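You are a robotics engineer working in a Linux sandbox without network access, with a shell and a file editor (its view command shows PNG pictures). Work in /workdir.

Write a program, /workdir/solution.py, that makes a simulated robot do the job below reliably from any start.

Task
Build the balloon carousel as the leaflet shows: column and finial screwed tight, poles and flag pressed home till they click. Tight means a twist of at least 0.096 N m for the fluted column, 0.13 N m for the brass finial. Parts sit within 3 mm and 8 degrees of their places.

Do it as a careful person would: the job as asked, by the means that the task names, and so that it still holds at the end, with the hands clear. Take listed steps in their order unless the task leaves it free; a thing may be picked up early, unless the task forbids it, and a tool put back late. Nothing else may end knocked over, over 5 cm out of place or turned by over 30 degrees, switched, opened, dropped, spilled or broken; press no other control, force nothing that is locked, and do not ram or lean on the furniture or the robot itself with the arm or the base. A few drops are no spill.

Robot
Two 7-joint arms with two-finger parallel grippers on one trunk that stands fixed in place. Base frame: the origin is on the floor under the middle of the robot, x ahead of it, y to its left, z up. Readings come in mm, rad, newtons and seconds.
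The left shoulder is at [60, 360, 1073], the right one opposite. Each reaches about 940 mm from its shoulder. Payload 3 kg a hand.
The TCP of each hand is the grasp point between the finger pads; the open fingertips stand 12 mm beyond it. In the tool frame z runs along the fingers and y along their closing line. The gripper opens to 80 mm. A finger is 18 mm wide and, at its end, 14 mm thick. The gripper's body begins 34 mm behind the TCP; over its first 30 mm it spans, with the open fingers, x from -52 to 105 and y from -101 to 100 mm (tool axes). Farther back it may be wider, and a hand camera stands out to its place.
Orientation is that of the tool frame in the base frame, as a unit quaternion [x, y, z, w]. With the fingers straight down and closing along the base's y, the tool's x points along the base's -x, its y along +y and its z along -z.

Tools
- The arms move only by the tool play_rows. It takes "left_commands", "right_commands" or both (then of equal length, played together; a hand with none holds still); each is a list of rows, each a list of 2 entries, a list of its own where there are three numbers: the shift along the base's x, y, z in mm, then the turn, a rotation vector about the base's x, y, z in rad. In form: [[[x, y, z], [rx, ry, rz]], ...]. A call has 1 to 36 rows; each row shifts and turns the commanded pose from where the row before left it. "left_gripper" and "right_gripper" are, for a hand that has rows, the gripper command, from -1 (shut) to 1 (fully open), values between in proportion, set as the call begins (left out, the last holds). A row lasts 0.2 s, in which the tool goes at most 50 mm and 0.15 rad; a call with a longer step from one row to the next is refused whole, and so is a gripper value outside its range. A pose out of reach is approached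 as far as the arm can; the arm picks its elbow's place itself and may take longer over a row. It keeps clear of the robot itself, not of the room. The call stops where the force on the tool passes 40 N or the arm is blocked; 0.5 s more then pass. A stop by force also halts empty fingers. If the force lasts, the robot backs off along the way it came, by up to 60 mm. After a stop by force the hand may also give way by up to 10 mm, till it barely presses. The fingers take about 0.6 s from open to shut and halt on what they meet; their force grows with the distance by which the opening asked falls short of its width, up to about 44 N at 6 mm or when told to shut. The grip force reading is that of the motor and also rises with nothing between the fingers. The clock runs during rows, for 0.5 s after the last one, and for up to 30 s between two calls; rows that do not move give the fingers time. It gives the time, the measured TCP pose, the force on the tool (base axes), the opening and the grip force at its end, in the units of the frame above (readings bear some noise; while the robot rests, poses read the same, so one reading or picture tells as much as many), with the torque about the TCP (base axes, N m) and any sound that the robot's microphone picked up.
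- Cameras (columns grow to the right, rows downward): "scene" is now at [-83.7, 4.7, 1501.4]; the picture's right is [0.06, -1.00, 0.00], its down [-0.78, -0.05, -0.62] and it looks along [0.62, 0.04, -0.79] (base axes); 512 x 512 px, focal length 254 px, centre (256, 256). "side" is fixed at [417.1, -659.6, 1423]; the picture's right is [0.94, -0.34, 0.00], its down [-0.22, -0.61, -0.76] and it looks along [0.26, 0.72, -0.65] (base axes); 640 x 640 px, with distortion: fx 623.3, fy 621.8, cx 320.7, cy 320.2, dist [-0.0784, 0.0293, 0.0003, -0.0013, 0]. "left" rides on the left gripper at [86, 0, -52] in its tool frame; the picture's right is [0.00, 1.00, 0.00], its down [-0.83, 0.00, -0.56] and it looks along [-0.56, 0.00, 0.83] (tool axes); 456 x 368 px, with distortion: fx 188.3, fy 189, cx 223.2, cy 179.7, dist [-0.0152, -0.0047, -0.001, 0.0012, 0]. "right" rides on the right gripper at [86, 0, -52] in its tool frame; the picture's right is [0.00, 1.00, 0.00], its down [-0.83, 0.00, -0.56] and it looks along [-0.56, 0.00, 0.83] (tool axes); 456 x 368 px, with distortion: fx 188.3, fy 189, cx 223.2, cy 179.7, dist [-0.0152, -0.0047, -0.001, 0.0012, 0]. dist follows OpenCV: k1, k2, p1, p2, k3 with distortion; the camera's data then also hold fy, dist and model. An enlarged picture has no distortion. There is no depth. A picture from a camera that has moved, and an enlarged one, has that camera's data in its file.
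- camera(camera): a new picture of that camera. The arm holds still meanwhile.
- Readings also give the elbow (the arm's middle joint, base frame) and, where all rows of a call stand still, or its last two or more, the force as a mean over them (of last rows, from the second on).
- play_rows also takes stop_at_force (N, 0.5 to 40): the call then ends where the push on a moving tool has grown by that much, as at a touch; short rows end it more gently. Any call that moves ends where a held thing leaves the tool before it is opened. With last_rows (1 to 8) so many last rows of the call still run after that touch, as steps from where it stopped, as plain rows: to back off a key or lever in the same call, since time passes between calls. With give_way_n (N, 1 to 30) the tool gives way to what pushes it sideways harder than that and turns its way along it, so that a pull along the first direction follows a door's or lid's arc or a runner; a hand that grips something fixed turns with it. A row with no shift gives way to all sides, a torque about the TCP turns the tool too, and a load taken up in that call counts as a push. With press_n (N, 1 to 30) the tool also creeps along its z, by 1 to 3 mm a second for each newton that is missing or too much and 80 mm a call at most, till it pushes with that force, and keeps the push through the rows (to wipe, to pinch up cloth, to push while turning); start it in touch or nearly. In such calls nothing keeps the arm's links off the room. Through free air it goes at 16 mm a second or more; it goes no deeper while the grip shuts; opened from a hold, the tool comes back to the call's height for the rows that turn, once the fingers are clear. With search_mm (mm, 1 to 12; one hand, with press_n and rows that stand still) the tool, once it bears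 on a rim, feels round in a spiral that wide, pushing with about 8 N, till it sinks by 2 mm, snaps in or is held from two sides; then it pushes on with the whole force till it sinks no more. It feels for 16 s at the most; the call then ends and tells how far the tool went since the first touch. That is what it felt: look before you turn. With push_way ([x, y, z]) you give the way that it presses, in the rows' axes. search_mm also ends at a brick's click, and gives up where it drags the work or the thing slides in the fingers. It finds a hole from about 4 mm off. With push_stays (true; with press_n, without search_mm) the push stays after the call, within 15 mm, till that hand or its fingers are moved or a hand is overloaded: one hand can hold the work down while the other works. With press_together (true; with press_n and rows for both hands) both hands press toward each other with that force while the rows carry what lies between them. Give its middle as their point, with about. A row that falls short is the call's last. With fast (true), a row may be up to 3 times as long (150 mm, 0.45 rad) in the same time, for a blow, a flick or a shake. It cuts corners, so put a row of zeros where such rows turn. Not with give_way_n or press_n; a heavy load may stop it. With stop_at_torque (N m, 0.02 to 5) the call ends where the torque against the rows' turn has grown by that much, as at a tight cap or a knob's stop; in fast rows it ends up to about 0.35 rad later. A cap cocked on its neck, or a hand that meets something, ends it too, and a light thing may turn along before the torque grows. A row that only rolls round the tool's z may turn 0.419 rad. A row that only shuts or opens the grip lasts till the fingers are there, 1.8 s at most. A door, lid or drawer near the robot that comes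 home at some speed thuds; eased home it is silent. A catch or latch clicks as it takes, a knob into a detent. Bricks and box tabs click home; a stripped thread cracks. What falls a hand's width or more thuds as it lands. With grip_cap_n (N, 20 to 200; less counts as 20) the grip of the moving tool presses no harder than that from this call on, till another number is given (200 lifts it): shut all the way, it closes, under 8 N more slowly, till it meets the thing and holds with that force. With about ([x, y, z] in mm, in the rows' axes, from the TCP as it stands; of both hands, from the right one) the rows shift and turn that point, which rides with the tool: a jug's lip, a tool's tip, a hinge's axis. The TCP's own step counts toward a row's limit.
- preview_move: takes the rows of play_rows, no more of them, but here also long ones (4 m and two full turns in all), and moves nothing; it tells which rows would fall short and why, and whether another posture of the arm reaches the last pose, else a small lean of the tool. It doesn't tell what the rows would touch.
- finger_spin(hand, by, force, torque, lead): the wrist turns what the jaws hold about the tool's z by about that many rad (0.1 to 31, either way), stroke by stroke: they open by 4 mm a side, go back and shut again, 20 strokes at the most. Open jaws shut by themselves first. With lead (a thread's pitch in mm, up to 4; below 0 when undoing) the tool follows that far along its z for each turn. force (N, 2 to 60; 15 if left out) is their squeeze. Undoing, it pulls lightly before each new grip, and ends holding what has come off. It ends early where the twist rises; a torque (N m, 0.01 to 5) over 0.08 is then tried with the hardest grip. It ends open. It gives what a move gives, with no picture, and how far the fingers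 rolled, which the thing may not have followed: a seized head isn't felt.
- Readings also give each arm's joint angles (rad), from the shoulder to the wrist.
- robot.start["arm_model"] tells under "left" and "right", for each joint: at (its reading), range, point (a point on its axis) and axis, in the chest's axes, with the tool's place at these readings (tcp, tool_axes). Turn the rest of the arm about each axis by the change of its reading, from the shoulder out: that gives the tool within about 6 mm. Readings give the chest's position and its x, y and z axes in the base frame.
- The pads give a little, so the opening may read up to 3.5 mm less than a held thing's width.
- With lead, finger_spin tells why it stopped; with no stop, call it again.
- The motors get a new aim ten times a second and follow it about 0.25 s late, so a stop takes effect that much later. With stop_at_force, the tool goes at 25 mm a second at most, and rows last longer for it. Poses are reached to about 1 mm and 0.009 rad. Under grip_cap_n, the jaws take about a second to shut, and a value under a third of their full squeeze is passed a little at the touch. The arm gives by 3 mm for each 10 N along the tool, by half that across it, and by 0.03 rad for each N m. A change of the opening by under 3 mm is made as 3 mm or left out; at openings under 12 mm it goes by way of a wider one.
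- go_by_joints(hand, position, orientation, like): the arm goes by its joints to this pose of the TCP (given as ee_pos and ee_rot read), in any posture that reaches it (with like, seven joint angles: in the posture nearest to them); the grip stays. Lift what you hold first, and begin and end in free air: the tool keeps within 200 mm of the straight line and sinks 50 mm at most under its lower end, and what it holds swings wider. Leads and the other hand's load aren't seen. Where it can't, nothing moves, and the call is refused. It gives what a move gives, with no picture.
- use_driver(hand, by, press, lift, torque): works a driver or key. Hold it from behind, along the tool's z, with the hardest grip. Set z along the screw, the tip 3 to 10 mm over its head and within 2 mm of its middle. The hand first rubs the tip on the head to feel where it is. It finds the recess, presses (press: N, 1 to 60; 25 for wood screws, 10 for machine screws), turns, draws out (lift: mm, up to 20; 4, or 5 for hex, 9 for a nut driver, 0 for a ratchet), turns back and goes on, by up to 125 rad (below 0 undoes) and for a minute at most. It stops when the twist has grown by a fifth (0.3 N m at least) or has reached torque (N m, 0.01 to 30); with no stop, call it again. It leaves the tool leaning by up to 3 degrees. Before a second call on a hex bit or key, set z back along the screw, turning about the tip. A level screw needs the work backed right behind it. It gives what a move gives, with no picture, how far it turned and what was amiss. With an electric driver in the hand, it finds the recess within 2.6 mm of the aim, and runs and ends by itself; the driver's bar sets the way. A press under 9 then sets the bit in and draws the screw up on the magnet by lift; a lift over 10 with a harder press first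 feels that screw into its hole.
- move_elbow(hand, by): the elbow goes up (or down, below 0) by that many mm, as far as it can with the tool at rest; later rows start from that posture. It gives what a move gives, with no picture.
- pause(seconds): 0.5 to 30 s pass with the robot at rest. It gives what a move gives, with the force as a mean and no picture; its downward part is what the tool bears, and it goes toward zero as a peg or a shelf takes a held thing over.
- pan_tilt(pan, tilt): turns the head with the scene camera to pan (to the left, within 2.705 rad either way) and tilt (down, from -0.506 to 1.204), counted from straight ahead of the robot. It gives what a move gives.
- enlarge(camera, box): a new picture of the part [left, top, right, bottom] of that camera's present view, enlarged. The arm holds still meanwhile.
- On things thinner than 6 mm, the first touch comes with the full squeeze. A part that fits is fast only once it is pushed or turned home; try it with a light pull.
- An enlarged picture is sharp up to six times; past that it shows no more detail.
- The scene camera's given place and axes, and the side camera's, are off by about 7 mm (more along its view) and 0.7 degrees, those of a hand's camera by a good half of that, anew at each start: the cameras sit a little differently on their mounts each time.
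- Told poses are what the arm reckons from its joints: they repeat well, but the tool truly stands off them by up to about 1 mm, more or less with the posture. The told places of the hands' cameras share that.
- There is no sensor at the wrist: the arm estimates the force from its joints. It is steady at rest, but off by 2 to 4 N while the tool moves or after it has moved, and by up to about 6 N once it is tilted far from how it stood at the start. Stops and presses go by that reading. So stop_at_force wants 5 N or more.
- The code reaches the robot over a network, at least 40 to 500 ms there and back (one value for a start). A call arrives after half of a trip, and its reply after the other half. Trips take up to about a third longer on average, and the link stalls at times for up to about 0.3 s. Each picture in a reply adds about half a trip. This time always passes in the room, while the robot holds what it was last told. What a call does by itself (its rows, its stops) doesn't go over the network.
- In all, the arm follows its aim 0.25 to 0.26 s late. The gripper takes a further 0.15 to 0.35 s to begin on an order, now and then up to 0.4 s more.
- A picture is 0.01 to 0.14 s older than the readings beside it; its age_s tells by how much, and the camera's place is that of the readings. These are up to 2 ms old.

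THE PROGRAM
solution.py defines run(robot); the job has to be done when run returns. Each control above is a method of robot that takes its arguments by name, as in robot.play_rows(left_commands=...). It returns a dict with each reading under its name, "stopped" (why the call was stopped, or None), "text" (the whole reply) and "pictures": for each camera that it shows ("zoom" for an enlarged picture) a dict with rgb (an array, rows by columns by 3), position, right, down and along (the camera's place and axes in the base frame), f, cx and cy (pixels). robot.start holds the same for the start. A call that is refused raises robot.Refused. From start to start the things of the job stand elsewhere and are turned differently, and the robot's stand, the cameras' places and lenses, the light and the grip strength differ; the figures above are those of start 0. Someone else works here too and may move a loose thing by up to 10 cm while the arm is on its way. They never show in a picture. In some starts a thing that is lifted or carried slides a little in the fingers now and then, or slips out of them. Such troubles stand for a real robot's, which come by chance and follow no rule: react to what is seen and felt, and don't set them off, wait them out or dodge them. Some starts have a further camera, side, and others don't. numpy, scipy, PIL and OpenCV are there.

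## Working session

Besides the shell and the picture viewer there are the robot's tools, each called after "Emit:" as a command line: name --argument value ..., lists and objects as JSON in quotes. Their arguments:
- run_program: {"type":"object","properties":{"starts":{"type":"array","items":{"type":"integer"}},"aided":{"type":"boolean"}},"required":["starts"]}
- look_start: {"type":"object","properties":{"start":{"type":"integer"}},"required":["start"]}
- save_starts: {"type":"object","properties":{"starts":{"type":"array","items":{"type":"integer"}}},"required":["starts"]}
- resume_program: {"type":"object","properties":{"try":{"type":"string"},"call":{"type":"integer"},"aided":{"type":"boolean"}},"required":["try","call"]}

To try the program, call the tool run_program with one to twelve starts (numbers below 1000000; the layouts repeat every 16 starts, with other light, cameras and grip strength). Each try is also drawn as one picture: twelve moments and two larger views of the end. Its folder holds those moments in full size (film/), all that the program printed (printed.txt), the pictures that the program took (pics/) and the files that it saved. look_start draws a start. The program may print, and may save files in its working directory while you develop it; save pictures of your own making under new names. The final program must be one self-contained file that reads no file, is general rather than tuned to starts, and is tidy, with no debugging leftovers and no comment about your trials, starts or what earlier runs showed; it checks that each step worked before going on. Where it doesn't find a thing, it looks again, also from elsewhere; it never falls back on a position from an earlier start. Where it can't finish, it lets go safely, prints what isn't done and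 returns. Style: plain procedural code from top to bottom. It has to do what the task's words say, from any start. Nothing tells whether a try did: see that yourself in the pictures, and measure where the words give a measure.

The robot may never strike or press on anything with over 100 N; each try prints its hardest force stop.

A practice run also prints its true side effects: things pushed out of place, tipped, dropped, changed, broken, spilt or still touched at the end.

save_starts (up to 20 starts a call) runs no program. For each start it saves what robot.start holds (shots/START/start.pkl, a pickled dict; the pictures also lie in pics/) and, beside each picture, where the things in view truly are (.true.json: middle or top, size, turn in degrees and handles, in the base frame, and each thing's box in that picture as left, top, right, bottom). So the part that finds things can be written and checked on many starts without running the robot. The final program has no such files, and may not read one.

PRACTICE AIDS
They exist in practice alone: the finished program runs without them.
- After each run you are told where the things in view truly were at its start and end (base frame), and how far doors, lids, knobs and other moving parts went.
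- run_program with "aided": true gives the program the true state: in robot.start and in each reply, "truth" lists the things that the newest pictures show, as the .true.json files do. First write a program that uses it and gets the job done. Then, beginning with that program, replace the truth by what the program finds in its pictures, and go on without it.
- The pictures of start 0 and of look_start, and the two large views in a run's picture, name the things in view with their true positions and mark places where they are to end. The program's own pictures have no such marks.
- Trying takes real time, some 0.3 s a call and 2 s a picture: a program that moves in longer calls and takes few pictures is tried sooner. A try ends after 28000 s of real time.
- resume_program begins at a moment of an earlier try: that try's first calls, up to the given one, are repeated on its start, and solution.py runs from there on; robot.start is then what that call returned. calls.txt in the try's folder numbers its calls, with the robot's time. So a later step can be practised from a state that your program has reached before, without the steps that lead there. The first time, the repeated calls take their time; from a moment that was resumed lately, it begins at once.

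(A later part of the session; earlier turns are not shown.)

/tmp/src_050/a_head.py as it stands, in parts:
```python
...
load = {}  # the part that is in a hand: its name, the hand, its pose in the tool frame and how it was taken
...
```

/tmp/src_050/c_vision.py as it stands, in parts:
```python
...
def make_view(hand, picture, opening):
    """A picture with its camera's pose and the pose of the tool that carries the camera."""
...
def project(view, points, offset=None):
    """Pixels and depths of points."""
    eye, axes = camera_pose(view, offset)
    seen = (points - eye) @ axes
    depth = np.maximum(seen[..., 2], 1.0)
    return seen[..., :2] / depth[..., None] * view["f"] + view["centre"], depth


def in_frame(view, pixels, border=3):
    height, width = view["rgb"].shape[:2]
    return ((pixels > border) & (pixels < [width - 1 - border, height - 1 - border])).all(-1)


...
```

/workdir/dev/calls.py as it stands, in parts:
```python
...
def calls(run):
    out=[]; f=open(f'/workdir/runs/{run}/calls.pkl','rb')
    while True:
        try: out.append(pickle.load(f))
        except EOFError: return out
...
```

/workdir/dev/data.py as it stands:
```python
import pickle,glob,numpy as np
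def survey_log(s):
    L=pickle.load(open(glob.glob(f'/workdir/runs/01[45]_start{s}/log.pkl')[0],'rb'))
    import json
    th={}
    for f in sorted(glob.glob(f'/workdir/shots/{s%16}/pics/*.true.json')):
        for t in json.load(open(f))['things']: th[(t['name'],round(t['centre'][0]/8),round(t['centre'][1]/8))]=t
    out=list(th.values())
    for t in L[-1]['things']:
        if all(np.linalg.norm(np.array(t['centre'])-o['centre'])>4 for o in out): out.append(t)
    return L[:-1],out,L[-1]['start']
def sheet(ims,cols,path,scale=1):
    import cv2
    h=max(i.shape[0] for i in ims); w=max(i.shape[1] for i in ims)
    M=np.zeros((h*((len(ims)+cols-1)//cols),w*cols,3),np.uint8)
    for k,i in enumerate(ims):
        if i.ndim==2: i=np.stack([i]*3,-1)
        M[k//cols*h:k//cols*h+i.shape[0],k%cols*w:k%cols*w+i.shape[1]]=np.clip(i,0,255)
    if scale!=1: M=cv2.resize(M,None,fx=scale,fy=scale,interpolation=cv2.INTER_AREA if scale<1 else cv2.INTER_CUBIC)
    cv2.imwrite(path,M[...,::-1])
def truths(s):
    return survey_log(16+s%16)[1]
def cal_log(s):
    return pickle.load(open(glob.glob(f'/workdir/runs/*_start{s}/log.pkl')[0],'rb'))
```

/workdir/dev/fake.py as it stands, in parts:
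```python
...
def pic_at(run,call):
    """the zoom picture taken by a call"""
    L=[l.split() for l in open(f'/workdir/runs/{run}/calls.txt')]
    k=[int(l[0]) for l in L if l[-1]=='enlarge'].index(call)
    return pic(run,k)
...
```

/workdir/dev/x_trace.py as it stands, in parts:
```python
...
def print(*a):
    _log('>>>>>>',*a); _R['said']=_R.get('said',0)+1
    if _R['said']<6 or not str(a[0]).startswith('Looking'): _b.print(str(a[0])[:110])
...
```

```bash
cd /workdir; ls runs/051_start114 runs/051_start114/film; ls runs/051_start114/pics | wc -l; head -c 1500 runs/051_start114/calls.txt; cat dev/calls.py | head -40; cat /tmp/v.py
```

```text
runs/051_start114:
calls.txt
film
film.png
pics
printed.txt
solution.py

runs/051_start114/film:
00_0s.png
01_45s.png
02_106s.png
03_246s.png
04_379s.png
05_606s.png
06_892s.png
07_1286s.png
08_1636s.png
09_2048s.png
10_2422s.png
11_2880s.png
880
1 2.3 s go_by_joints
2 3.2 s play_rows
3 5.2 s go_by_joints
4 5.3 s enlarge
5 5.6 s enlarge
6 5.9 s enlarge
7 6.1 s enlarge
8 7.9 s play_rows
9 9.3 s go_by_joints
10 9.5 s enlarge
11 9.8 s enlarge
12 10.0 s enlarge
13 10.3 s enlarge
14 12.9 s go_by_joints
15 14.7 s go_by_joints
16 15.6 s play_rows
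17 17.4 s go_by_joints
18 19.2 s go_by_joints
19 19.4 s enlarge
20 19.6 s enlarge
21 19.9 s enlarge
22 20.2 s enlarge
23 21.1 s play_rows
24 23.4 s go_by_joints
25 23.6 s enlarge
26 23.8 s enlarge
27 24.1 s enlarge
28 24.3 s enlarge
29 28.6 s go_by_joints
30 28.8 s enlarge
31 32.2 s go_by_joints
32 32.4 s enlarge
33 34.9 s go_by_joints
34 35.1 s enlarge
35 37.7 s go_by_joints
36 37.8 s enlarge
37 40.0 s go_by_joints
38 40.9 s play_rows
39 41.0 s enlarge
40 43.3 s go_by_joints
41 45.4 s go_by_joints
42 48.4 s go_by_joints
43 50.6 s go_by_joints
44 50.8 s enlarge
45 53.5 s go_by_joints
46 53.6 s enlarge
47 56.2 s go_by_joints
48 56.3 s enlarge
49 58.9 s go_by_joints
50 59.1 s enlarge
51 61.3 s go_by_joints
52 61.5 s enlarge
53 93.9 s go_by_joints
54 96.1 s go_by_joints
55 97.7 s play_rows
56 100.2 s go_by_joints
57 102.7 s go_by_joints
58 102.9 s enlarge
59 104.0 s play_rows
60 104.8 s play_rows
61 105.7 s play_rows
62 106.6 s play_rows
63 112.2 s play_rows
64 113.5 s play_rows
65 115.4 s play_rows
66 117.2 s go_by_joints
67 118.3 s play_rows
68 118.4 s enlarge
69 118.8 s enlarge
70 120.1 s play_rows
71 121.0 s play_rows
72 121.9 s play_rows
73 122.7 s play_rows
74 124.9 s play_rows
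7import pickle,sys,numpy as np
def calls(run):
    out=[]; f=open(f'/workdir/runs/{run}/calls.pkl','rb')
    while True:
        try: out.append(pickle.load(f))
        except EOFError: return out
if __name__=='__main__':
    run,a,b=sys.argv[1],int(sys.argv[2]),int(sys.argv[3]); want=sys.argv[4:] 
    for c in calls(run):
        if a<=c['n']<=b:
            if 'refused' in c: print(c['n'],'REFUSED',c['args']); continue
            k=c['args']; o=c['out']; h=k.get('hand') or k.get('camera') or ('left' if 'left_commands' in k else 'right')
            rows=k.get(h+'_commands'); s=''
            if rows: r=np.array(rows).sum(0); s=f"{len(rows)}x {r[0].round(1)} {r[1].round(2)}"
            opts={a:(round(b,2) if isinstance(b,float) else b) for a,b in k.items() if 'commands' not in a and a not in('hand','camera','position','orientation','like','push_way','box')}
            if c['name']=='enlarge': print(c['n'],'enlarge',h,c['stack'][-1])
            else: print(c['n'],c['name'][:5],h[0],s,opts,'->',o[h+'_ee_pos'],'F',o[h+'_force'],'Tz',o[h+'_ft_torque'][2],'op',o[h+'_opening'],(o['stopped'] or '')[:70])
            for t in o.get('truth',[]):
                if any(w in t['name'] for w in want): print('        ',t['name'],t['centre'],t['yaw'],t['tilt'])
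exec(open('/workdir/dev/fake.py').read())
run=sys.argv[1]; sheet([pic_at(run,int(c))['rgb'] for c in sys.argv[2:]],3,'/tmp/v.png')
```

View /workdir/runs/051_start118/film.png

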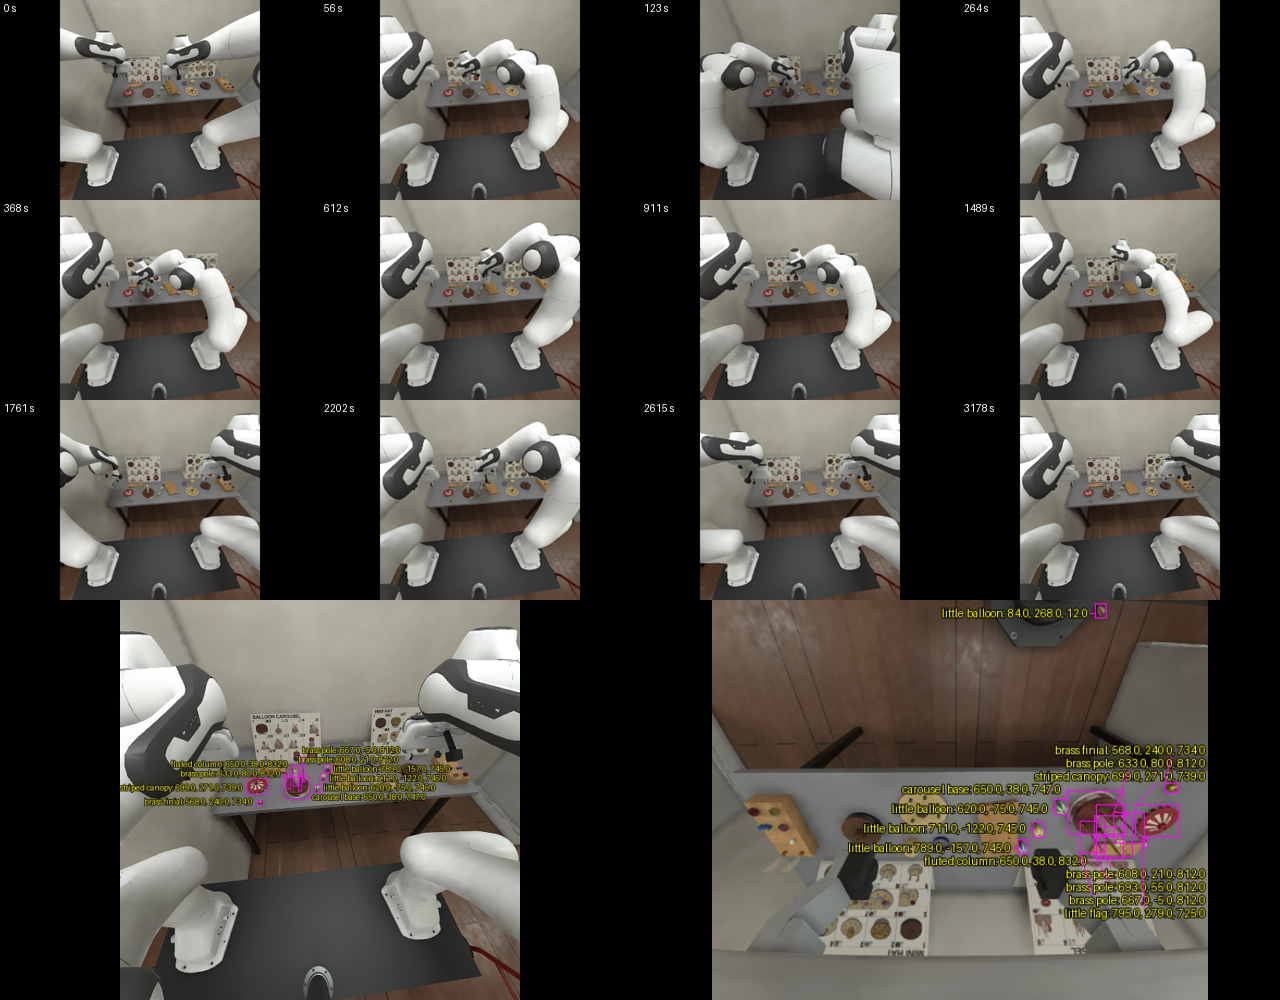

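```bash
cd /workdir; ls runs/051_start118/pics | head -5; cat runs/051_start118/pics/$(ls runs/051_start118/pics | grep json | sed -n 100p); echo; cat dev/fake.py; awk '{printf "%s:%s:%s ", $1, int($2), substr($4,1,3)} NR%16==0{print ""}' runs/051_start118/calls.txt | sed -n 12,26p
```

```text
000_left.json
000_left.png
000_right.json
000_right.png
000_scene.json
{"position": [496.0, -380.2, 1013.7], "right": [0.0, 1.0, -0.0042], "down": [0.9213, 0.0017, 0.389], "along": [0.389, -0.0039, -0.9213], "f": 682.6, "cx": 16.4, "cy": 42.3, "age_s": 0.045}
exec(open('/workdir/dev/vt.py').read())
# a kinematic stand-in for the robot, to check plans without the simulator
class Fake:
    def __init__(s,start): s.start=start; s.r=dict(start); s.n=0; s.say=True
    def set(s,h,q):
        p,R=arm_chain(h,q[None])[0]; s.r=dict(s.r); s.r[h+'_joint angles']=q; s.r[h+'_ee_pos']=p[0]; s.r[h+'_ee_rot']=Rotation.from_matrix(R[0]).as_quat(); return s.r
    def go_by_joints(s,hand,position,orientation,like):
        if s.say: print('  gbj',hand,np.round(position),np.round(like,2))
        return s.set(hand,np.array(like))
    def play_rows(s,**k):
        h='left' if 'left_commands' in k else 'right'; rows=np.array(k[h+'_commands']); q=joints_of(h)[None]; p,R=tool_pose(h)
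        for d,w in rows: p=p+d; R=turn(w)@R; q=solve_joints(h,(p[None],R[None]),q)[0]
        if s.say and rows.any(): print('  rows',h,len(rows),p.round())
        if h+'_gripper' in k: s.r=dict(s.r); s.r[h+'_opening']=40*(k[h+'_gripper']+1)
        return s.set(h,q[0])
def load_cal(s):
    cal=pickle.load(open('/tmp/cal.pkl','rb')); D=cal_log(s); r=Fake(dict(D['start'],pictures=None)); begin(r); state['white']={}
    for h in HANDS: b,state['offset'][h],state['white'][h]=cal[s,h]
    things['base']=((cal[s,'left'][0][0]+b[0])/2,b[1]); state['table']=things['base'][0][2]
    return r,D['V'],D['C'],truths(s)
def load_ck(run,call):
    f=glob.glob(f'/workdir/runs/{run}/ck_{call:04d}_*.pkl')[0]
    n,name,st,ar,th,se,lo=pickle.load(open(f,'rb'))
    for a,b in ((state,st),(arms,ar),(things,th),(seats,se),(load,lo)): a.clear(); a.update(b)
    state.setdefault('laid',{}); state.setdefault('rims',np.zeros((0,4)))
    return Fake(state['reading']),name
def pic(run,n):
    import json
    f=sorted(glob.glob(f'/workdir/runs/{run}/pics/*_zoom.png'),key=lambda s:int(s.split('/')[-1].split('_')[0]))[n]; d=json.load(open(f[:-3]+'json')); d['rgb']=cv2.imread(f)[...,::-1].copy(); return d
def pic_at(run,call):
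    """the zoom picture taken by a call"""
    L=[l.split() for l in open(f'/workdir/runs/{run}/calls.txt')]
    k=[int(l[0]) for l in L if l[-1]=='enlarge'].index(call)
    return pic(run,k)
from calls import calls
def view_at(run,n):
    """the view taken by a call, with the opening of that time"""
    C=[c for c in calls(run) if 'out' in c and c['n']<=n]; h=C[-1]['args']['camera']
    op=[c['out'][h+'_opening'] for c in C if h+'_opening' in c['out']]
    return make_view(h,pic_at(run,n),op[-1] if op else 80.)
177:322:pla 178:323:pla 179:324:enl 180:326:pla 181:329:pla 182:331:pla 183:332:pla 184:333:enl 185:333:enl 186:334:pla 187:335:pla 188:338:go_ 189:339:pla 190:340:enl 191:341:pla 192:342:pla 
193:342:pla 194:343:pla 195:348:pla 196:349:pla 197:351:pla 198:355:go_ 199:357:pla 200:357:enl 201:358:enl 202:359:pla 203:360:pla 204:361:pla 205:362:pla 206:364:pla 207:365:pla 208:365:enl 
209:368:pla 210:370:pla 211:372:pla 212:374:pla 213:374:enl 214:374:enl 215:376:pla 216:377:pla 217:379:go_ 218:380:pla 219:380:enl 220:381:pla 221:385:pla 222:386:pla 223:388:pla 224:391:go_ 
225:392:pla 226:392:enl 227:393:enl 228:394:pla 229:395:pla 230:396:pla 231:396:pla 232:399:pla 233:400:pla 234:400:enl 235:402:pla 236:405:pla 237:407:pla 238:408:pla 239:409:enl 240:409:enl 
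241:413:pla 242:414:pla 243:416:go_ 244:419:pla 245:419:enl 246:422:pau 247:423:pla 248:425:pla 249:426:pla 250:431:go_ 251:431:enl 252:432:enl 253:432:enl 254:432:enl 255:433:pla 256:435:go_ 
257:435:enl 258:436:enl 259:436:enl 260:436:enl 261:439:go_ 262:441:go_ 263:443:pla 264:444:go_ 265:446:go_ 266:447:enl 267:447:enl 268:447:enl 269:447:enl 270:448:pla 271:450:go_ 272:451:enl 
273:451:enl 274:451:enl 275:451:enl 276:483:go_ 277:483:enl 278:483:enl 279:484:enl 280:484:enl 281:513:go_ 282:516:go_ 283:518:go_ 284:520:go_ 285:520:enl 286:520:enl 287:520:enl 288:521:enl 
289:550:go_ 290:550:enl 291:550:enl 292:550:enl 293:551:enl 294:580:go_ 295:581:enl 296:581:enl 297:581:enl 298:581:enl 299:611:go_ 300:611:enl 301:611:enl 302:612:enl 303:612:enl 304:641:go_ 
305:641:enl 306:642:enl 307:642:enl 308:642:enl 309:669:go_ 310:669:enl 311:670:enl 312:670:enl 313:670:enl 314:696:go_ 315:698:go_ 316:700:go_ 317:703:go_ 318:703:enl 319:704:enl 320:704:enl 
321:704:enl 322:732:go_ 323:735:go_ 324:735:enl 325:735:enl 326:735:enl 327:736:enl 328:768:go_ 329:770:go_ 330:772:go_ 331:775:go_ 332:777:go_ 333:779:pla 334:779:enl 335:780:pla 336:783:go_ 
337:783:enl 338:794:pau 339:795:pla 340:797:pla 341:798:pla 342:800:go_ 343:801:go_ 344:801:enl 345:802:enl 346:802:enl 347:802:enl 348:803:pla 349:805:go_ 350:805:enl 351:806:enl 352:806:enl 
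353:806:enl 354:809:go_ 355:811:go_ 356:812:pla 357:814:go_ 358:816:go_ 359:817:enl 360:817:enl 361:817:enl 362:817:enl 363:818:pla 364:820:go_ 365:820:enl 366:820:enl 367:821:enl 368:821:enl 
369:853:go_ 370:856:go_ 371:859:go_ 372:861:go_ 373:862:enl 374:862:enl 375:862:enl 376:862:enl 377:886:go_ 378:886:enl 379:887:enl 380:887:enl 381:887:enl 382:911:go_ 383:911:enl 384:911:enl 
385:912:enl 386:912:enl 387:945:go_ 388:946:enl 389:946:enl 390:946:enl 391:946:enl 392:978:go_ 393:981:go_ 394:983:go_ 395:986:go_ 396:986:enl 397:986:enl 398:986:enl 399:987:enl 400:1019:go_ 
401:1021:go_ 402:1023:go_ 403:1025:go_ 404:1027:go_ 405:1027:enl 406:1027:enl 407:1028:enl 408:1028:enl 409:1060:go_ 410:1062:go_ 411:1064:go_ 412:1067:go_ 413:1067:enl 414:1067:enl 415:1067:enl 416:1067:enl 
```

```bash
cd /workdir; python3 /tmp/v.py 051_start118 245 251 252 253 254 257 258 259 260; cat dev/vt.py | head -40
```

```text
import sys,pickle,time; sys.path.insert(0,'/workdir/dev')
from data import *
import glob
for f in sorted(glob.glob('/workdir/src/[a-y]_*.py')): exec(compile(open(f).read(),f,'exec'))
np.set_printoptions(suppress=True,linewidth=200,precision=2)
if 'ground' not in globals():
    def ground(p): return np.full(len(p),720.)
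state.update(offset={h:np.zeros(6) for h in HANDS},white={h:np.array([135.,135,135]) for h in HANDS},table=720.)
def draw(view,items,scale=2,skip=()):
    im=cv2.resize(view['rgb'],None,fx=scale,fy=scale,interpolation=cv2.INTER_CUBIC).copy()
    for it in items:
        kind,pose=it[:2]
        P,u,n,k=seen_edges(view,kind,pose,skip or tuple(it[2:]))
        for x,y in (u+.5)*scale-.5: cv2.circle(im,(int(round(x)),int(round(y))),0 if scale<1.4 else 1,(0,255,255),-1)
    return im
def logview(run,name):
    for e in pickle.load(open(f'/workdir/runs/{run}/log.pkl','rb')):
        if e['name']==name:
            v=make_view(e['hand'],e['pic'],e['read'][e['hand']+'_opening']); v['read']=e['read']; return v
def toolpose(r,h): return np.array(r[h+'_ee_pos']),Rotation.from_quat(r[h+'_ee_rot']).as_matrix()
TN={'base':'carousel base','canopy':'striped canopy','column':'fluted column','pole':'brass pole','balloon':'little balloon','finial':'brass finial','flag':'little flag'}
def err(T,name,pose):
    k=kind_of(name); c=pose[0]+pose[1][:,2]*length_of(k)/2
    if k=='flag': c=c+pose[1][:,0]*6.5
    t=min([t for t in T if t['name']==TN[k]],key=lambda t:np.linalg.norm(t['centre']-c))
    return c-t['centre'],t
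```

View /tmp/v.png

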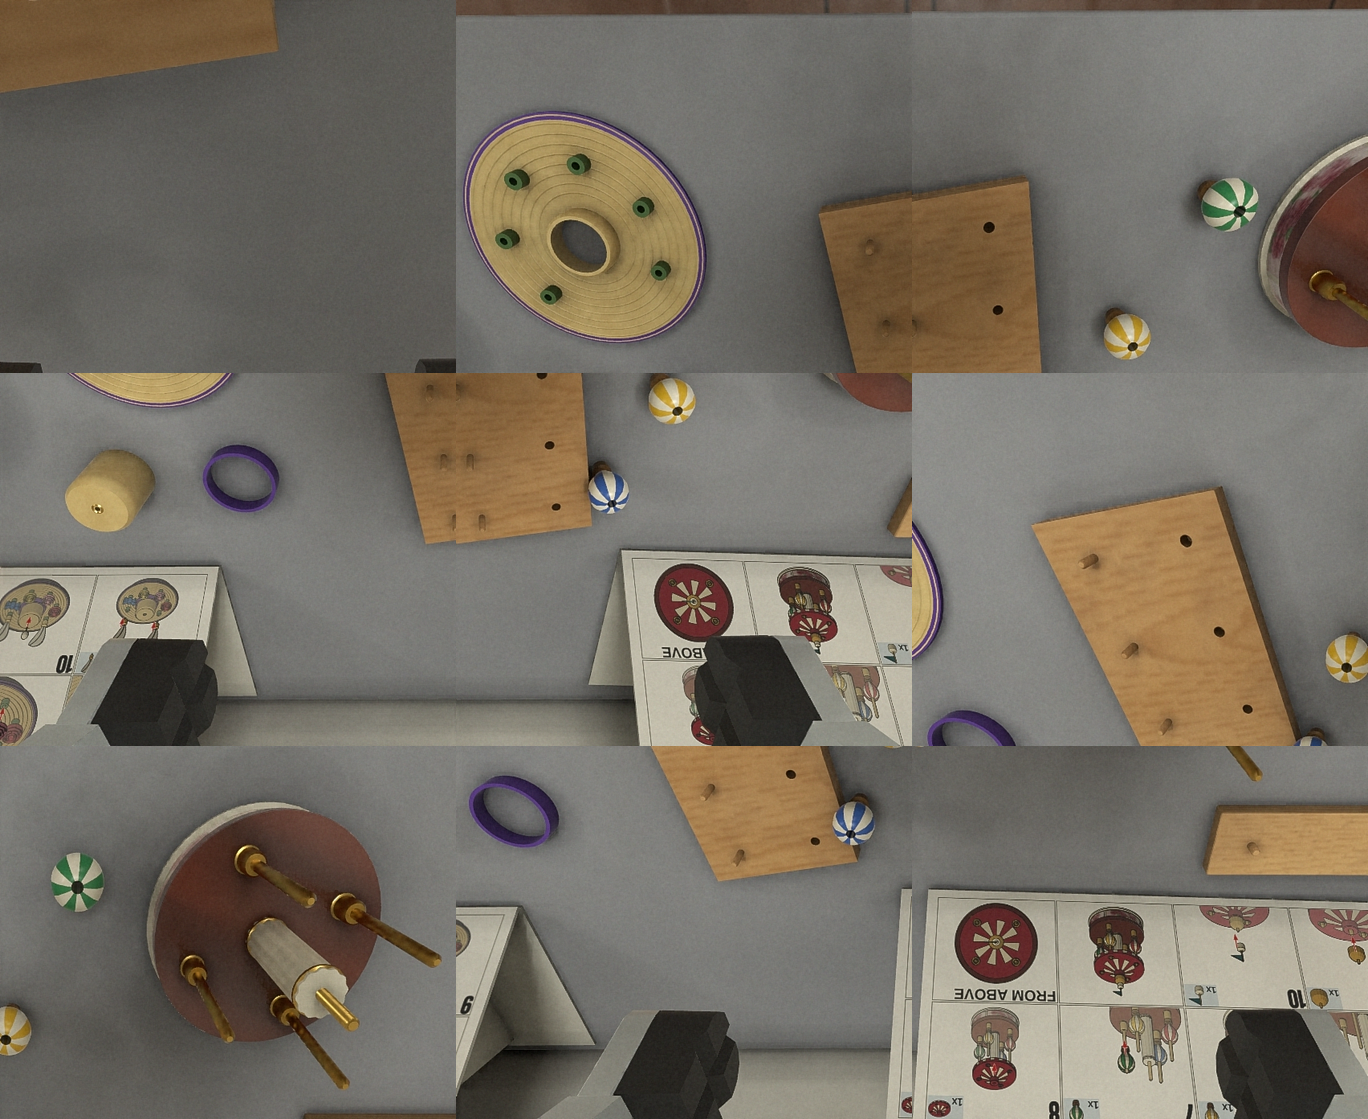

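```bash
cd /workdir; ls runs/051_start118/film; python3 - <<'E'
exec(open('/workdir/dev/fake.py').read())
import json
run='051_start118'
L=[l.split() for l in open(f'/workdir/runs/{run}/calls.txt')]
en=[int(l[0]) for l in L if l[-1]=='enlarge']
fs=sorted(glob.glob(f'/workdir/runs/{run}/pics/*_zoom.png'),key=lambda s:int(s.split('/')[-1].split('_')[0]))
for c,f in zip(en,fs):
    if c>250: break
    d=json.load(open(f[:-3]+'json')); d['rgb']=np.zeros((373,456,3))
    v=make_view('right',d,80.)
    px,dep=project(v,np.array([[611,-308,750.]]))
    if in_frame(v,px,-20)[0] and dep[0]>20: print(c,px.round(),d['position'])
E
python3 - <<'E'
import cv2,glob,numpy as np
fs=sorted(glob.glob('/workdir/runs/051_start118/film/*.png'))[:6]
ims=[cv2.imread(f) for f in fs]; print(ims[0].shape)
ims=[cv2.resize(i[150:330,170:470],None,fx=2.2,fy=2.2,interpolation=cv2.INTER_CUBIC) for i in ims]
cv2.imwrite('/tmp/v.png',np.vstack([np.hstack(ims[i:i+2]) for i in (0,2,4)]))
E
```

```text
00_0s.png
01_56s.png
02_123s.png
03_264s.png
04_368s.png
05_612s.png
06_911s.png
07_1489s.png
08_1761s.png
09_2202s.png
10_2615s.png
11_3178s.png
5 [[430. 228.]] [493.7, -299.3, 1131.9]
6 [[  1. 228.]] [493.7, -299.3, 1131.8]
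11 [[180. 163.]] [534.0, -109.9, 1131.5]
245 [[222. 215.]] [698.7, -309.1, 855.2]
(400, 640, 3)
```

View /tmp/v.png

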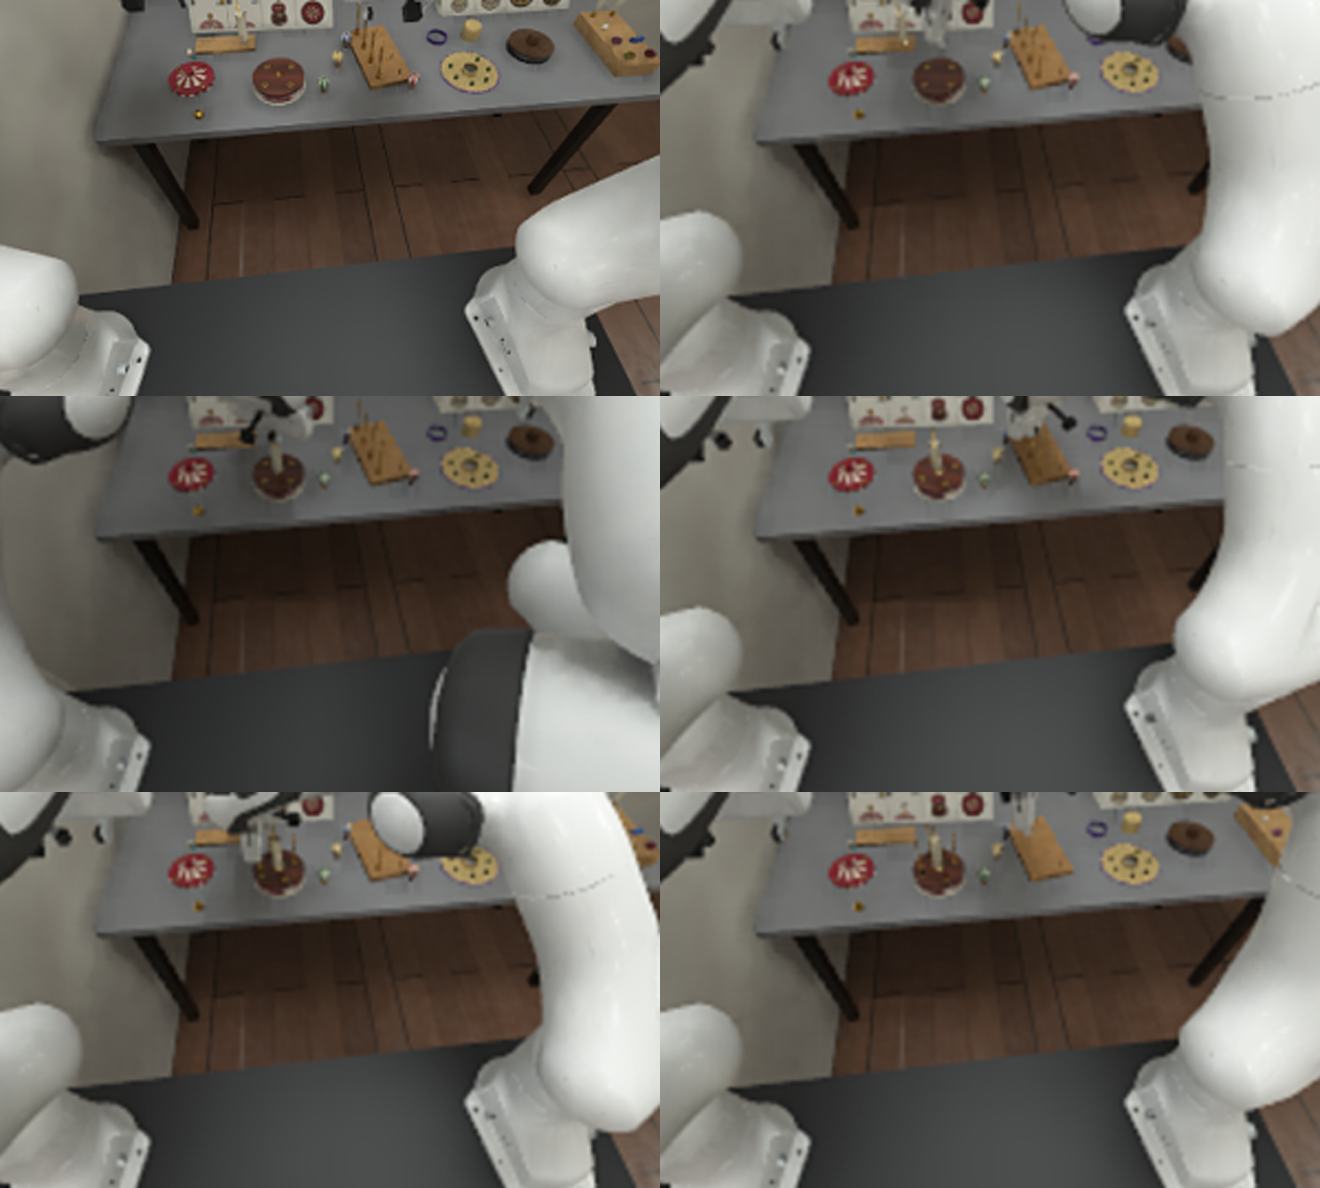

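```bash
cd /workdir; cat > /tmp/see.py <<'E'
exec(open('/workdir/dev/fake.py').read())
import json
def zooms(run):
    L=[l.split() for l in open(f'/workdir/runs/{run}/calls.txt')]
    en=[int(l[0]) for l in L if l[-1]=='enlarge']
    fs=sorted(glob.glob(f'/workdir/runs/{run}/pics/*_zoom.png'),key=lambda s:int(s.split('/')[-1].split('_')[0]))
    return list(zip(en,fs))
def showing(run,p,lo,hi,border=5):
    out=[]
    for c,f in zooms(run):
        if not lo<=c<=hi: continue
        d=json.load(open(f[:-3]+'json')); d['rgb']=np.zeros((373,456,3))
        v=make_view('right',d,80.); px,dep=project(v,np.array([p],float))
        if in_frame(v,px,border)[0] and dep[0]>20: out.append(c)
    return out
if __name__=='__main__':
    run=sys.argv[1]; p=list(map(float,sys.argv[2:5])); lo,hi=map(int,sys.argv[5:7])
    cs=showing(run,p,lo,hi); print(cs)
    sheet([pic_at(run,c)['rgb'] for c in cs[:9]],3,'/tmp/v.png')
E
grep -n pause runs/051_start114/calls.txt runs/051_start122/calls.txt; python3 /tmp/see.py 051_start114 567 -174 750 250 500
```

```text
runs/051_start114/calls.txt:277:277 478.4 s pause
runs/051_start114/calls.txt:376:376 927.1 s pause
runs/051_start114/calls.txt:465:465 1229.1 s pause
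runs/051_start114/calls.txt:550:550 1523.9 s pause
runs/051_start114/calls.txt:636:636 1820.8 s pause
runs/051_start114/calls.txt:726:726 2140.9 s pause
runs/051_start114/calls.txt:815:815 2495.2 s pause
runs/051_start114/calls.txt:905:905 2870.5 s pause
runs/051_start122/calls.txt:272:272 505.6 s pause
runs/051_start122/calls.txt:319:319 639.2 s pause
runs/051_start122/calls.txt:357:357 733.9 s pause
runs/051_start122/calls.txt:457:457 1185.6 s pause
runs/051_start122/calls.txt:557:557 1541.7 s pause
runs/051_start122/calls.txt:601:601 1651.0 s pause
runs/051_start122/calls.txt:673:673 1931.2 s pause
runs/051_start122/calls.txt:784:784 2341.4 s pause
[286, 291, 306, 316, 321, 325, 326, 328, 384, 413, 415, 422, 473, 478, 493]
```

View /tmp/v.png

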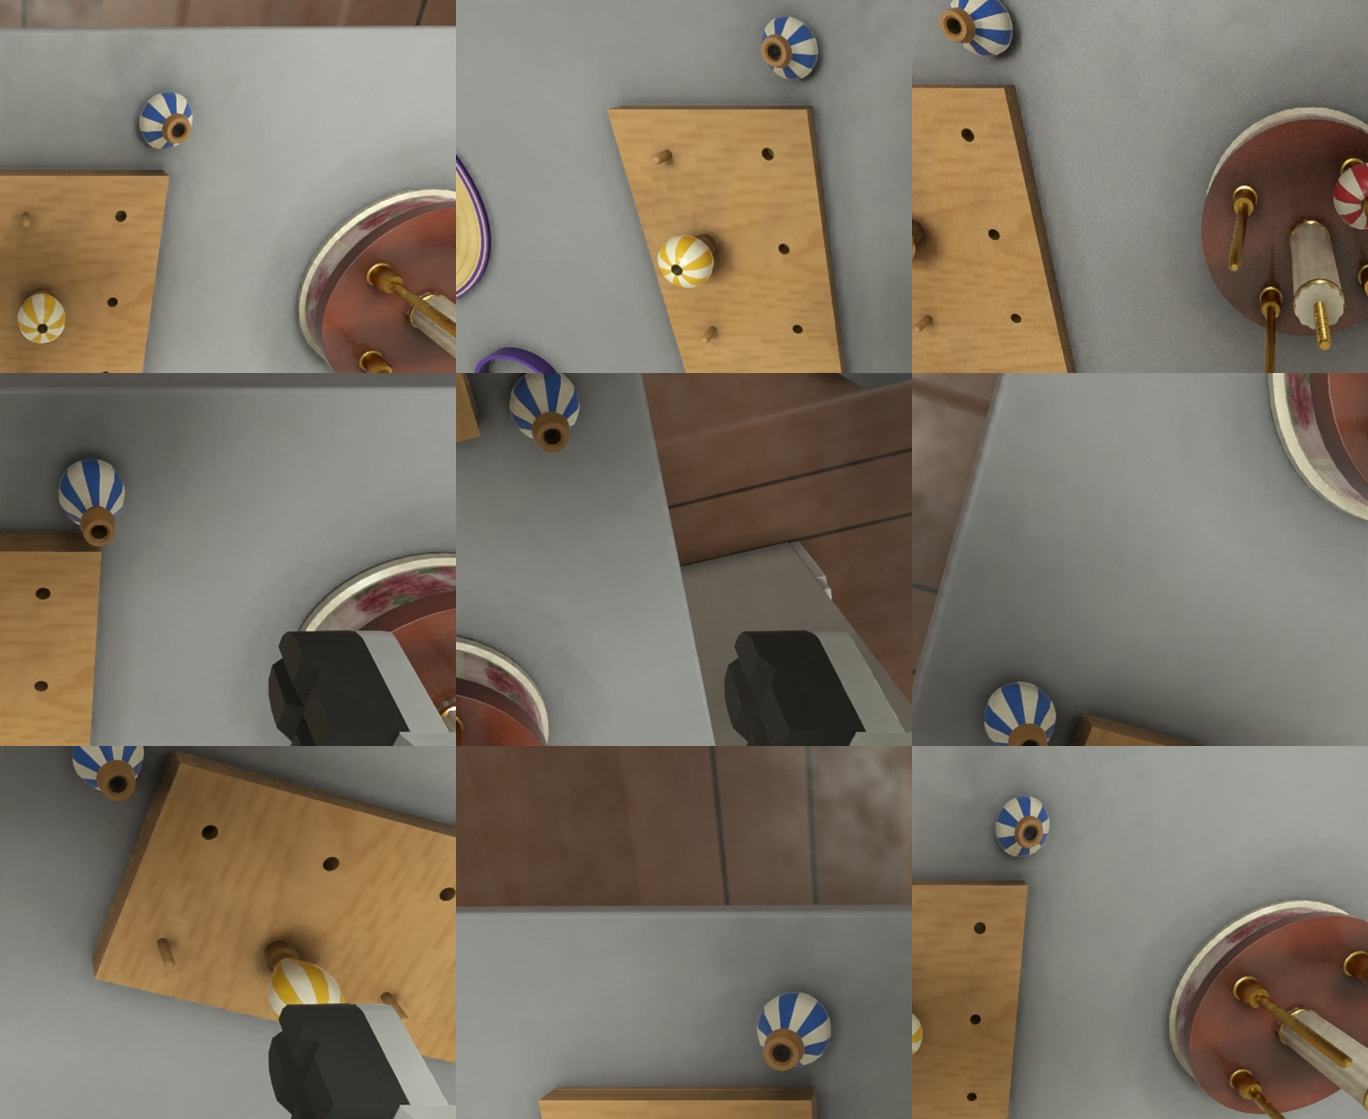

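```bash
cd /workdir; python3 /tmp/see.py 051_start122 640 -390 750 250 500; cp /tmp/v.png /tmp/v1.png; python3 /tmp/see.py 051_start114 536 -207 750 0 280; cp /tmp/v.png /tmp/v2.png; sed -n 262,280p runs/051_start114/calls.txt; sed -n 258,274p runs/051_start122/calls.txt
```

```text
[278, 316, 318, 324, 354, 356, 363, 369, 394, 396, 402, 407, 412, 466, 500]
[5, 10, 194, 203, 211, 222, 276]
262 448.8 s play_rows
263 449.7 s play_rows
264 450.6 s play_rows
265 456.0 s play_rows
266 457.3 s play_rows
267 459.2 s play_rows
268 459.4 s enlarge
269 459.8 s enlarge
270 464.4 s go_by_joints
271 467.5 s go_by_joints
272 468.7 s play_rows
273 471.1 s go_by_joints
274 473.6 s go_by_joints
275 475.0 s play_rows
276 475.2 s enlarge
277 478.4 s pause
278 479.7 s play_rows
279 481.4 s play_rows
280 482.7 s play_rows
258 481.5 s play_rows
259 482.7 s play_rows
260 483.0 s enlarge
261 485.9 s play_rows
262 488.5 s play_rows
263 490.9 s play_rows
264 492.5 s play_rows
265 492.8 s enlarge
266 493.4 s enlarge
267 497.6 s play_rows
268 498.7 s play_rows
269 500.5 s go_by_joints
270 502.1 s play_rows
271 502.4 s enlarge
272 505.6 s pause
273 507.0 s play_rows
274 508.8 s play_rows
```

View /tmp/v1.png

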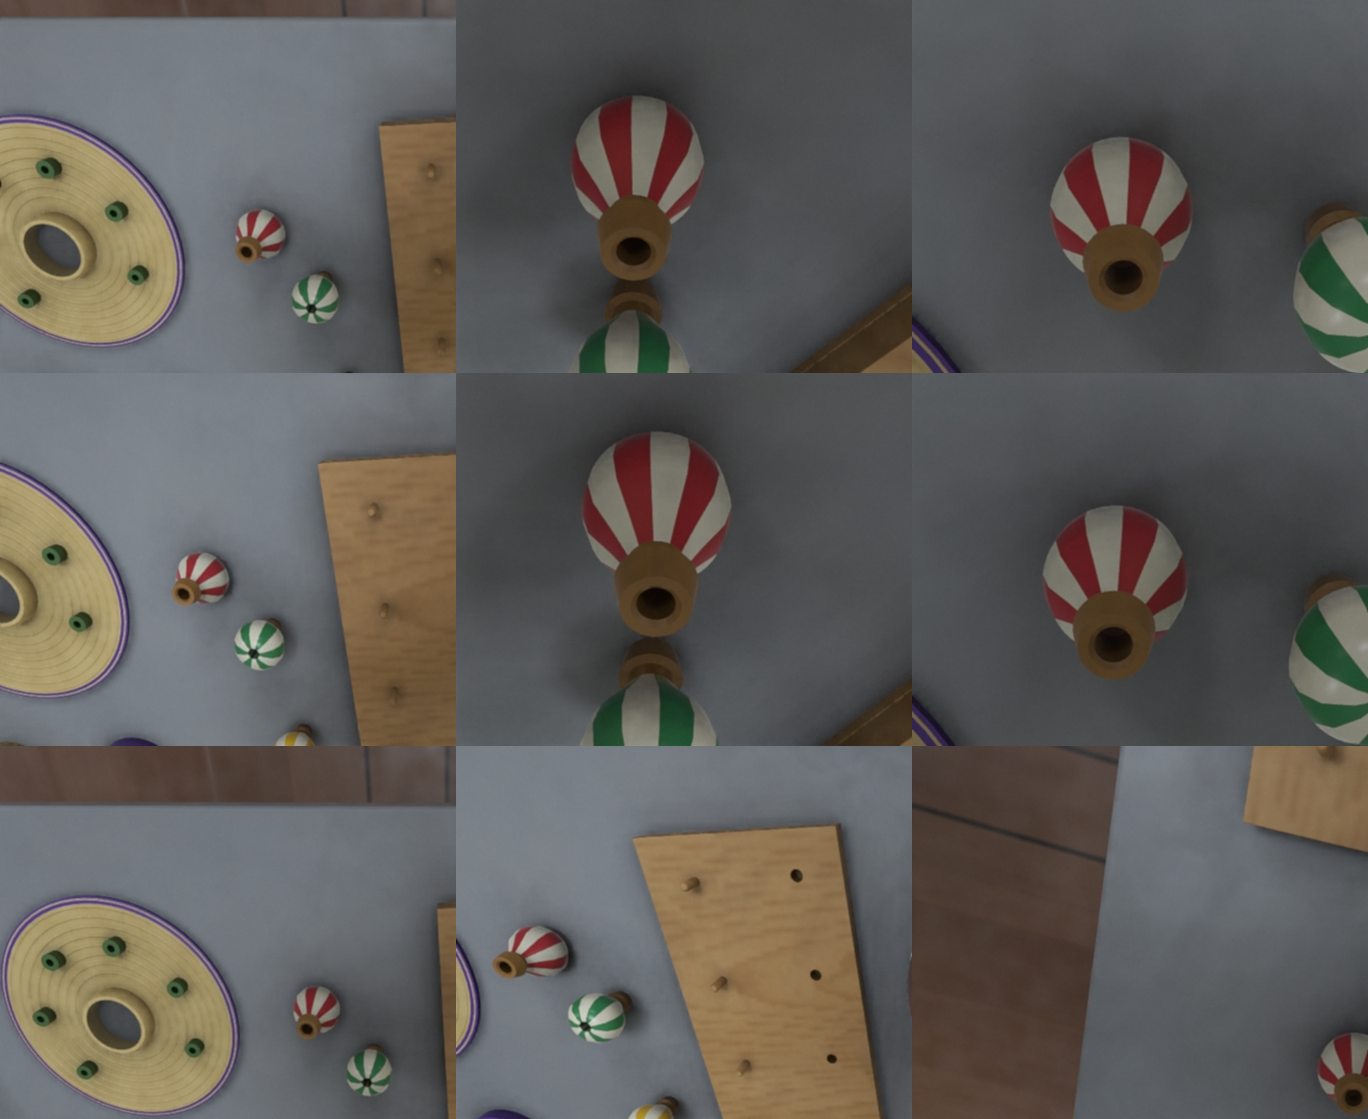

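View /tmp/v2.png

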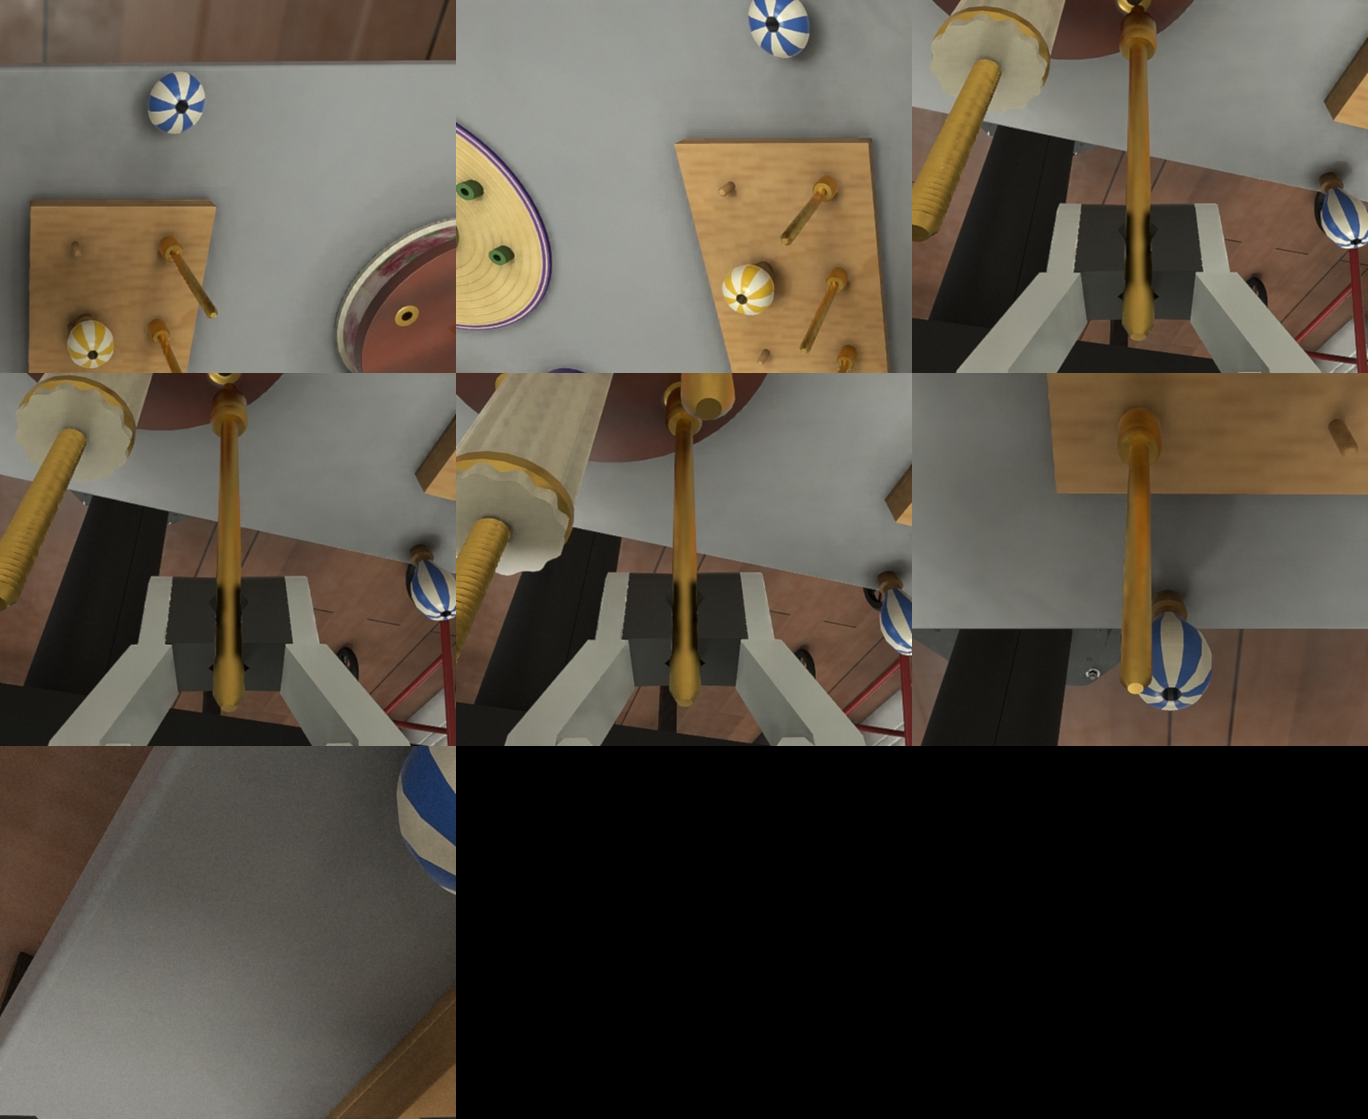

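```bash
cd /workdir; grep -n pause runs/051_start124/calls.txt runs/051_start115/calls.txt runs/051_start125/calls.txt runs/051_start119/calls.txt; awk '{printf "%s:%s:%s ", $1, int($2), substr($4,1,3)} NR%16==0{print ""}' runs/051_start124/calls.txt | sed -n 5,20p
```

```text
runs/051_start124/calls.txt:162:162 229.9 s pause
runs/051_start124/calls.txt:269:269 346.1 s pause
runs/051_start124/calls.txt:590:590 925.2 s pause
runs/051_start115/calls.txt:332:332 524.3 s pause
runs/051_start125/calls.txt:404:404 660.6 s pause
runs/051_start125/calls.txt:514:514 827.6 s pause
runs/051_start125/calls.txt:664:664 1159.9 s pause
runs/051_start119/calls.txt:303:303 476.3 s pause
65:115:pla 66:119:pla 67:120:pla 68:121:pla 69:126:pla 70:127:pla 71:128:pla 72:130:pla 73:130:enl 74:134:pla 75:135:pla 76:137:go_ 77:137:enl 78:138:pla 79:139:pla 80:140:pla 
81:141:pla 82:147:pla 83:148:pla 84:150:pla 85:153:go_ 86:154:pla 87:155:enl 88:155:enl 89:157:pla 90:158:pla 91:159:pla 92:160:pla 93:161:pla 94:162:pla 95:163:enl 96:163:enl 
97:165:pla 98:166:pla 99:167:pla 100:168:pla 101:169:pla 102:170:pla 103:171:enl 104:171:enl 105:172:pla 106:173:pla 107:174:pla 108:175:pla 109:177:pla 110:178:pla 111:179:pla 112:180:enl 
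113:180:enl 114:181:pla 115:182:pla 116:183:pla 117:184:pla 118:186:pla 119:187:pla 120:188:pla 121:189:enl 122:189:enl 123:190:pla 124:191:enl 125:191:enl 126:193:pla 127:194:pla 128:195:pla 
129:196:pla 130:197:pla 131:198:pla 132:200:pla 133:200:enl 134:200:enl 135:201:pla 136:202:pla 137:203:pla 138:204:pla 139:205:enl 140:205:enl 141:207:pla 142:207:pla 143:208:pla 144:210:pla 
145:211:pla 146:212:pla 147:213:enl 148:213:enl 149:214:pla 150:215:pla 151:216:pla 152:217:pla 153:219:pla 154:220:pla 155:221:pla 156:221:enl 157:222:enl 158:223:pla 159:225:pla 160:227:pla 
161:228:pla 162:229:pau 163:230:pla 164:232:pla 165:234:go_ 166:237:go_ 167:238:pla 168:240:go_ 169:240:enl 170:241:enl 171:241:enl 172:242:enl 173:243:pla 174:244:go_ 175:245:enl 176:245:enl 
177:245:enl 178:246:enl 179:249:go_ 180:251:go_ 181:254:go_ 182:256:go_ 183:258:pla 184:258:enl 185:258:enl 186:260:pla 187:261:pla 188:262:pla 189:262:enl 190:263:enl 191:265:pla 192:266:pla 
193:267:pla 194:268:pla 195:269:pla 196:270:pla 197:271:pla 198:272:enl 199:273:enl 200:274:pla 201:275:pla 202:276:pla 203:277:pla 204:278:pla 205:280:pla 206:281:pla 207:281:enl 208:282:enl 
209:283:pla 210:284:pla 211:285:pla 212:286:pla 213:288:pla 214:289:pla 215:290:pla 216:291:enl 217:291:enl 218:293:pla 219:294:pla 220:295:pla 221:296:pla 222:297:pla 223:299:pla 224:300:pla 
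225:300:enl 226:301:enl 227:302:pla 228:303:pla 229:303:enl 230:304:enl 231:306:pla 232:306:pla 233:308:pla 234:308:pla 235:310:pla 236:311:pla 237:312:pla 238:313:enl 239:313:enl 240:315:pla 
241:316:pla 242:317:pla 243:318:pla 244:318:enl 245:319:enl 246:320:pla 247:321:pla 248:322:pla 249:323:pla 250:324:pla 251:326:pla 252:327:pla 253:327:enl 254:328:enl 255:329:pla 256:330:pla 
257:332:pla 258:333:pla 259:334:pla 260:334:enl 261:335:enl 262:337:pla 263:338:pla 264:339:pla 265:340:pla 266:341:pla 267:343:pla 268:344:pla 269:346:pau 270:347:pla 271:348:pla 272:350:go_ 
273:353:pla 274:354:pla 275:355:pla 276:357:pla 277:358:pla 278:361:go_ 279:363:go_ 280:365:pla 281:367:go_ 282:367:enl 283:368:enl 284:368:enl 285:368:enl 286:370:pla 287:371:go_ 288:372:enl 
289:372:enl 290:372:enl 291:373:enl 292:375:go_ 293:377:go_ 294:379:pla 295:381:go_ 296:383:go_ 297:383:enl 298:383:enl 299:384:enl 300:384:enl 301:385:pla 302:387:go_ 303:388:enl 304:388:enl 
305:388:enl 306:389:enl 307:414:go_ 308:414:enl 309:415:enl 310:415:enl 311:415:enl 312:421:go_ 313:422:enl 314:422:enl 315:422:enl 316:423:enl 317:428:go_ 318:428:enl 319:428:enl 320:429:enl 
```

```bash
cd /workdir; python3 /tmp/v.py 051_start124 77 87 88 95 96 103 104 189 190
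```

```text
(no output)
```

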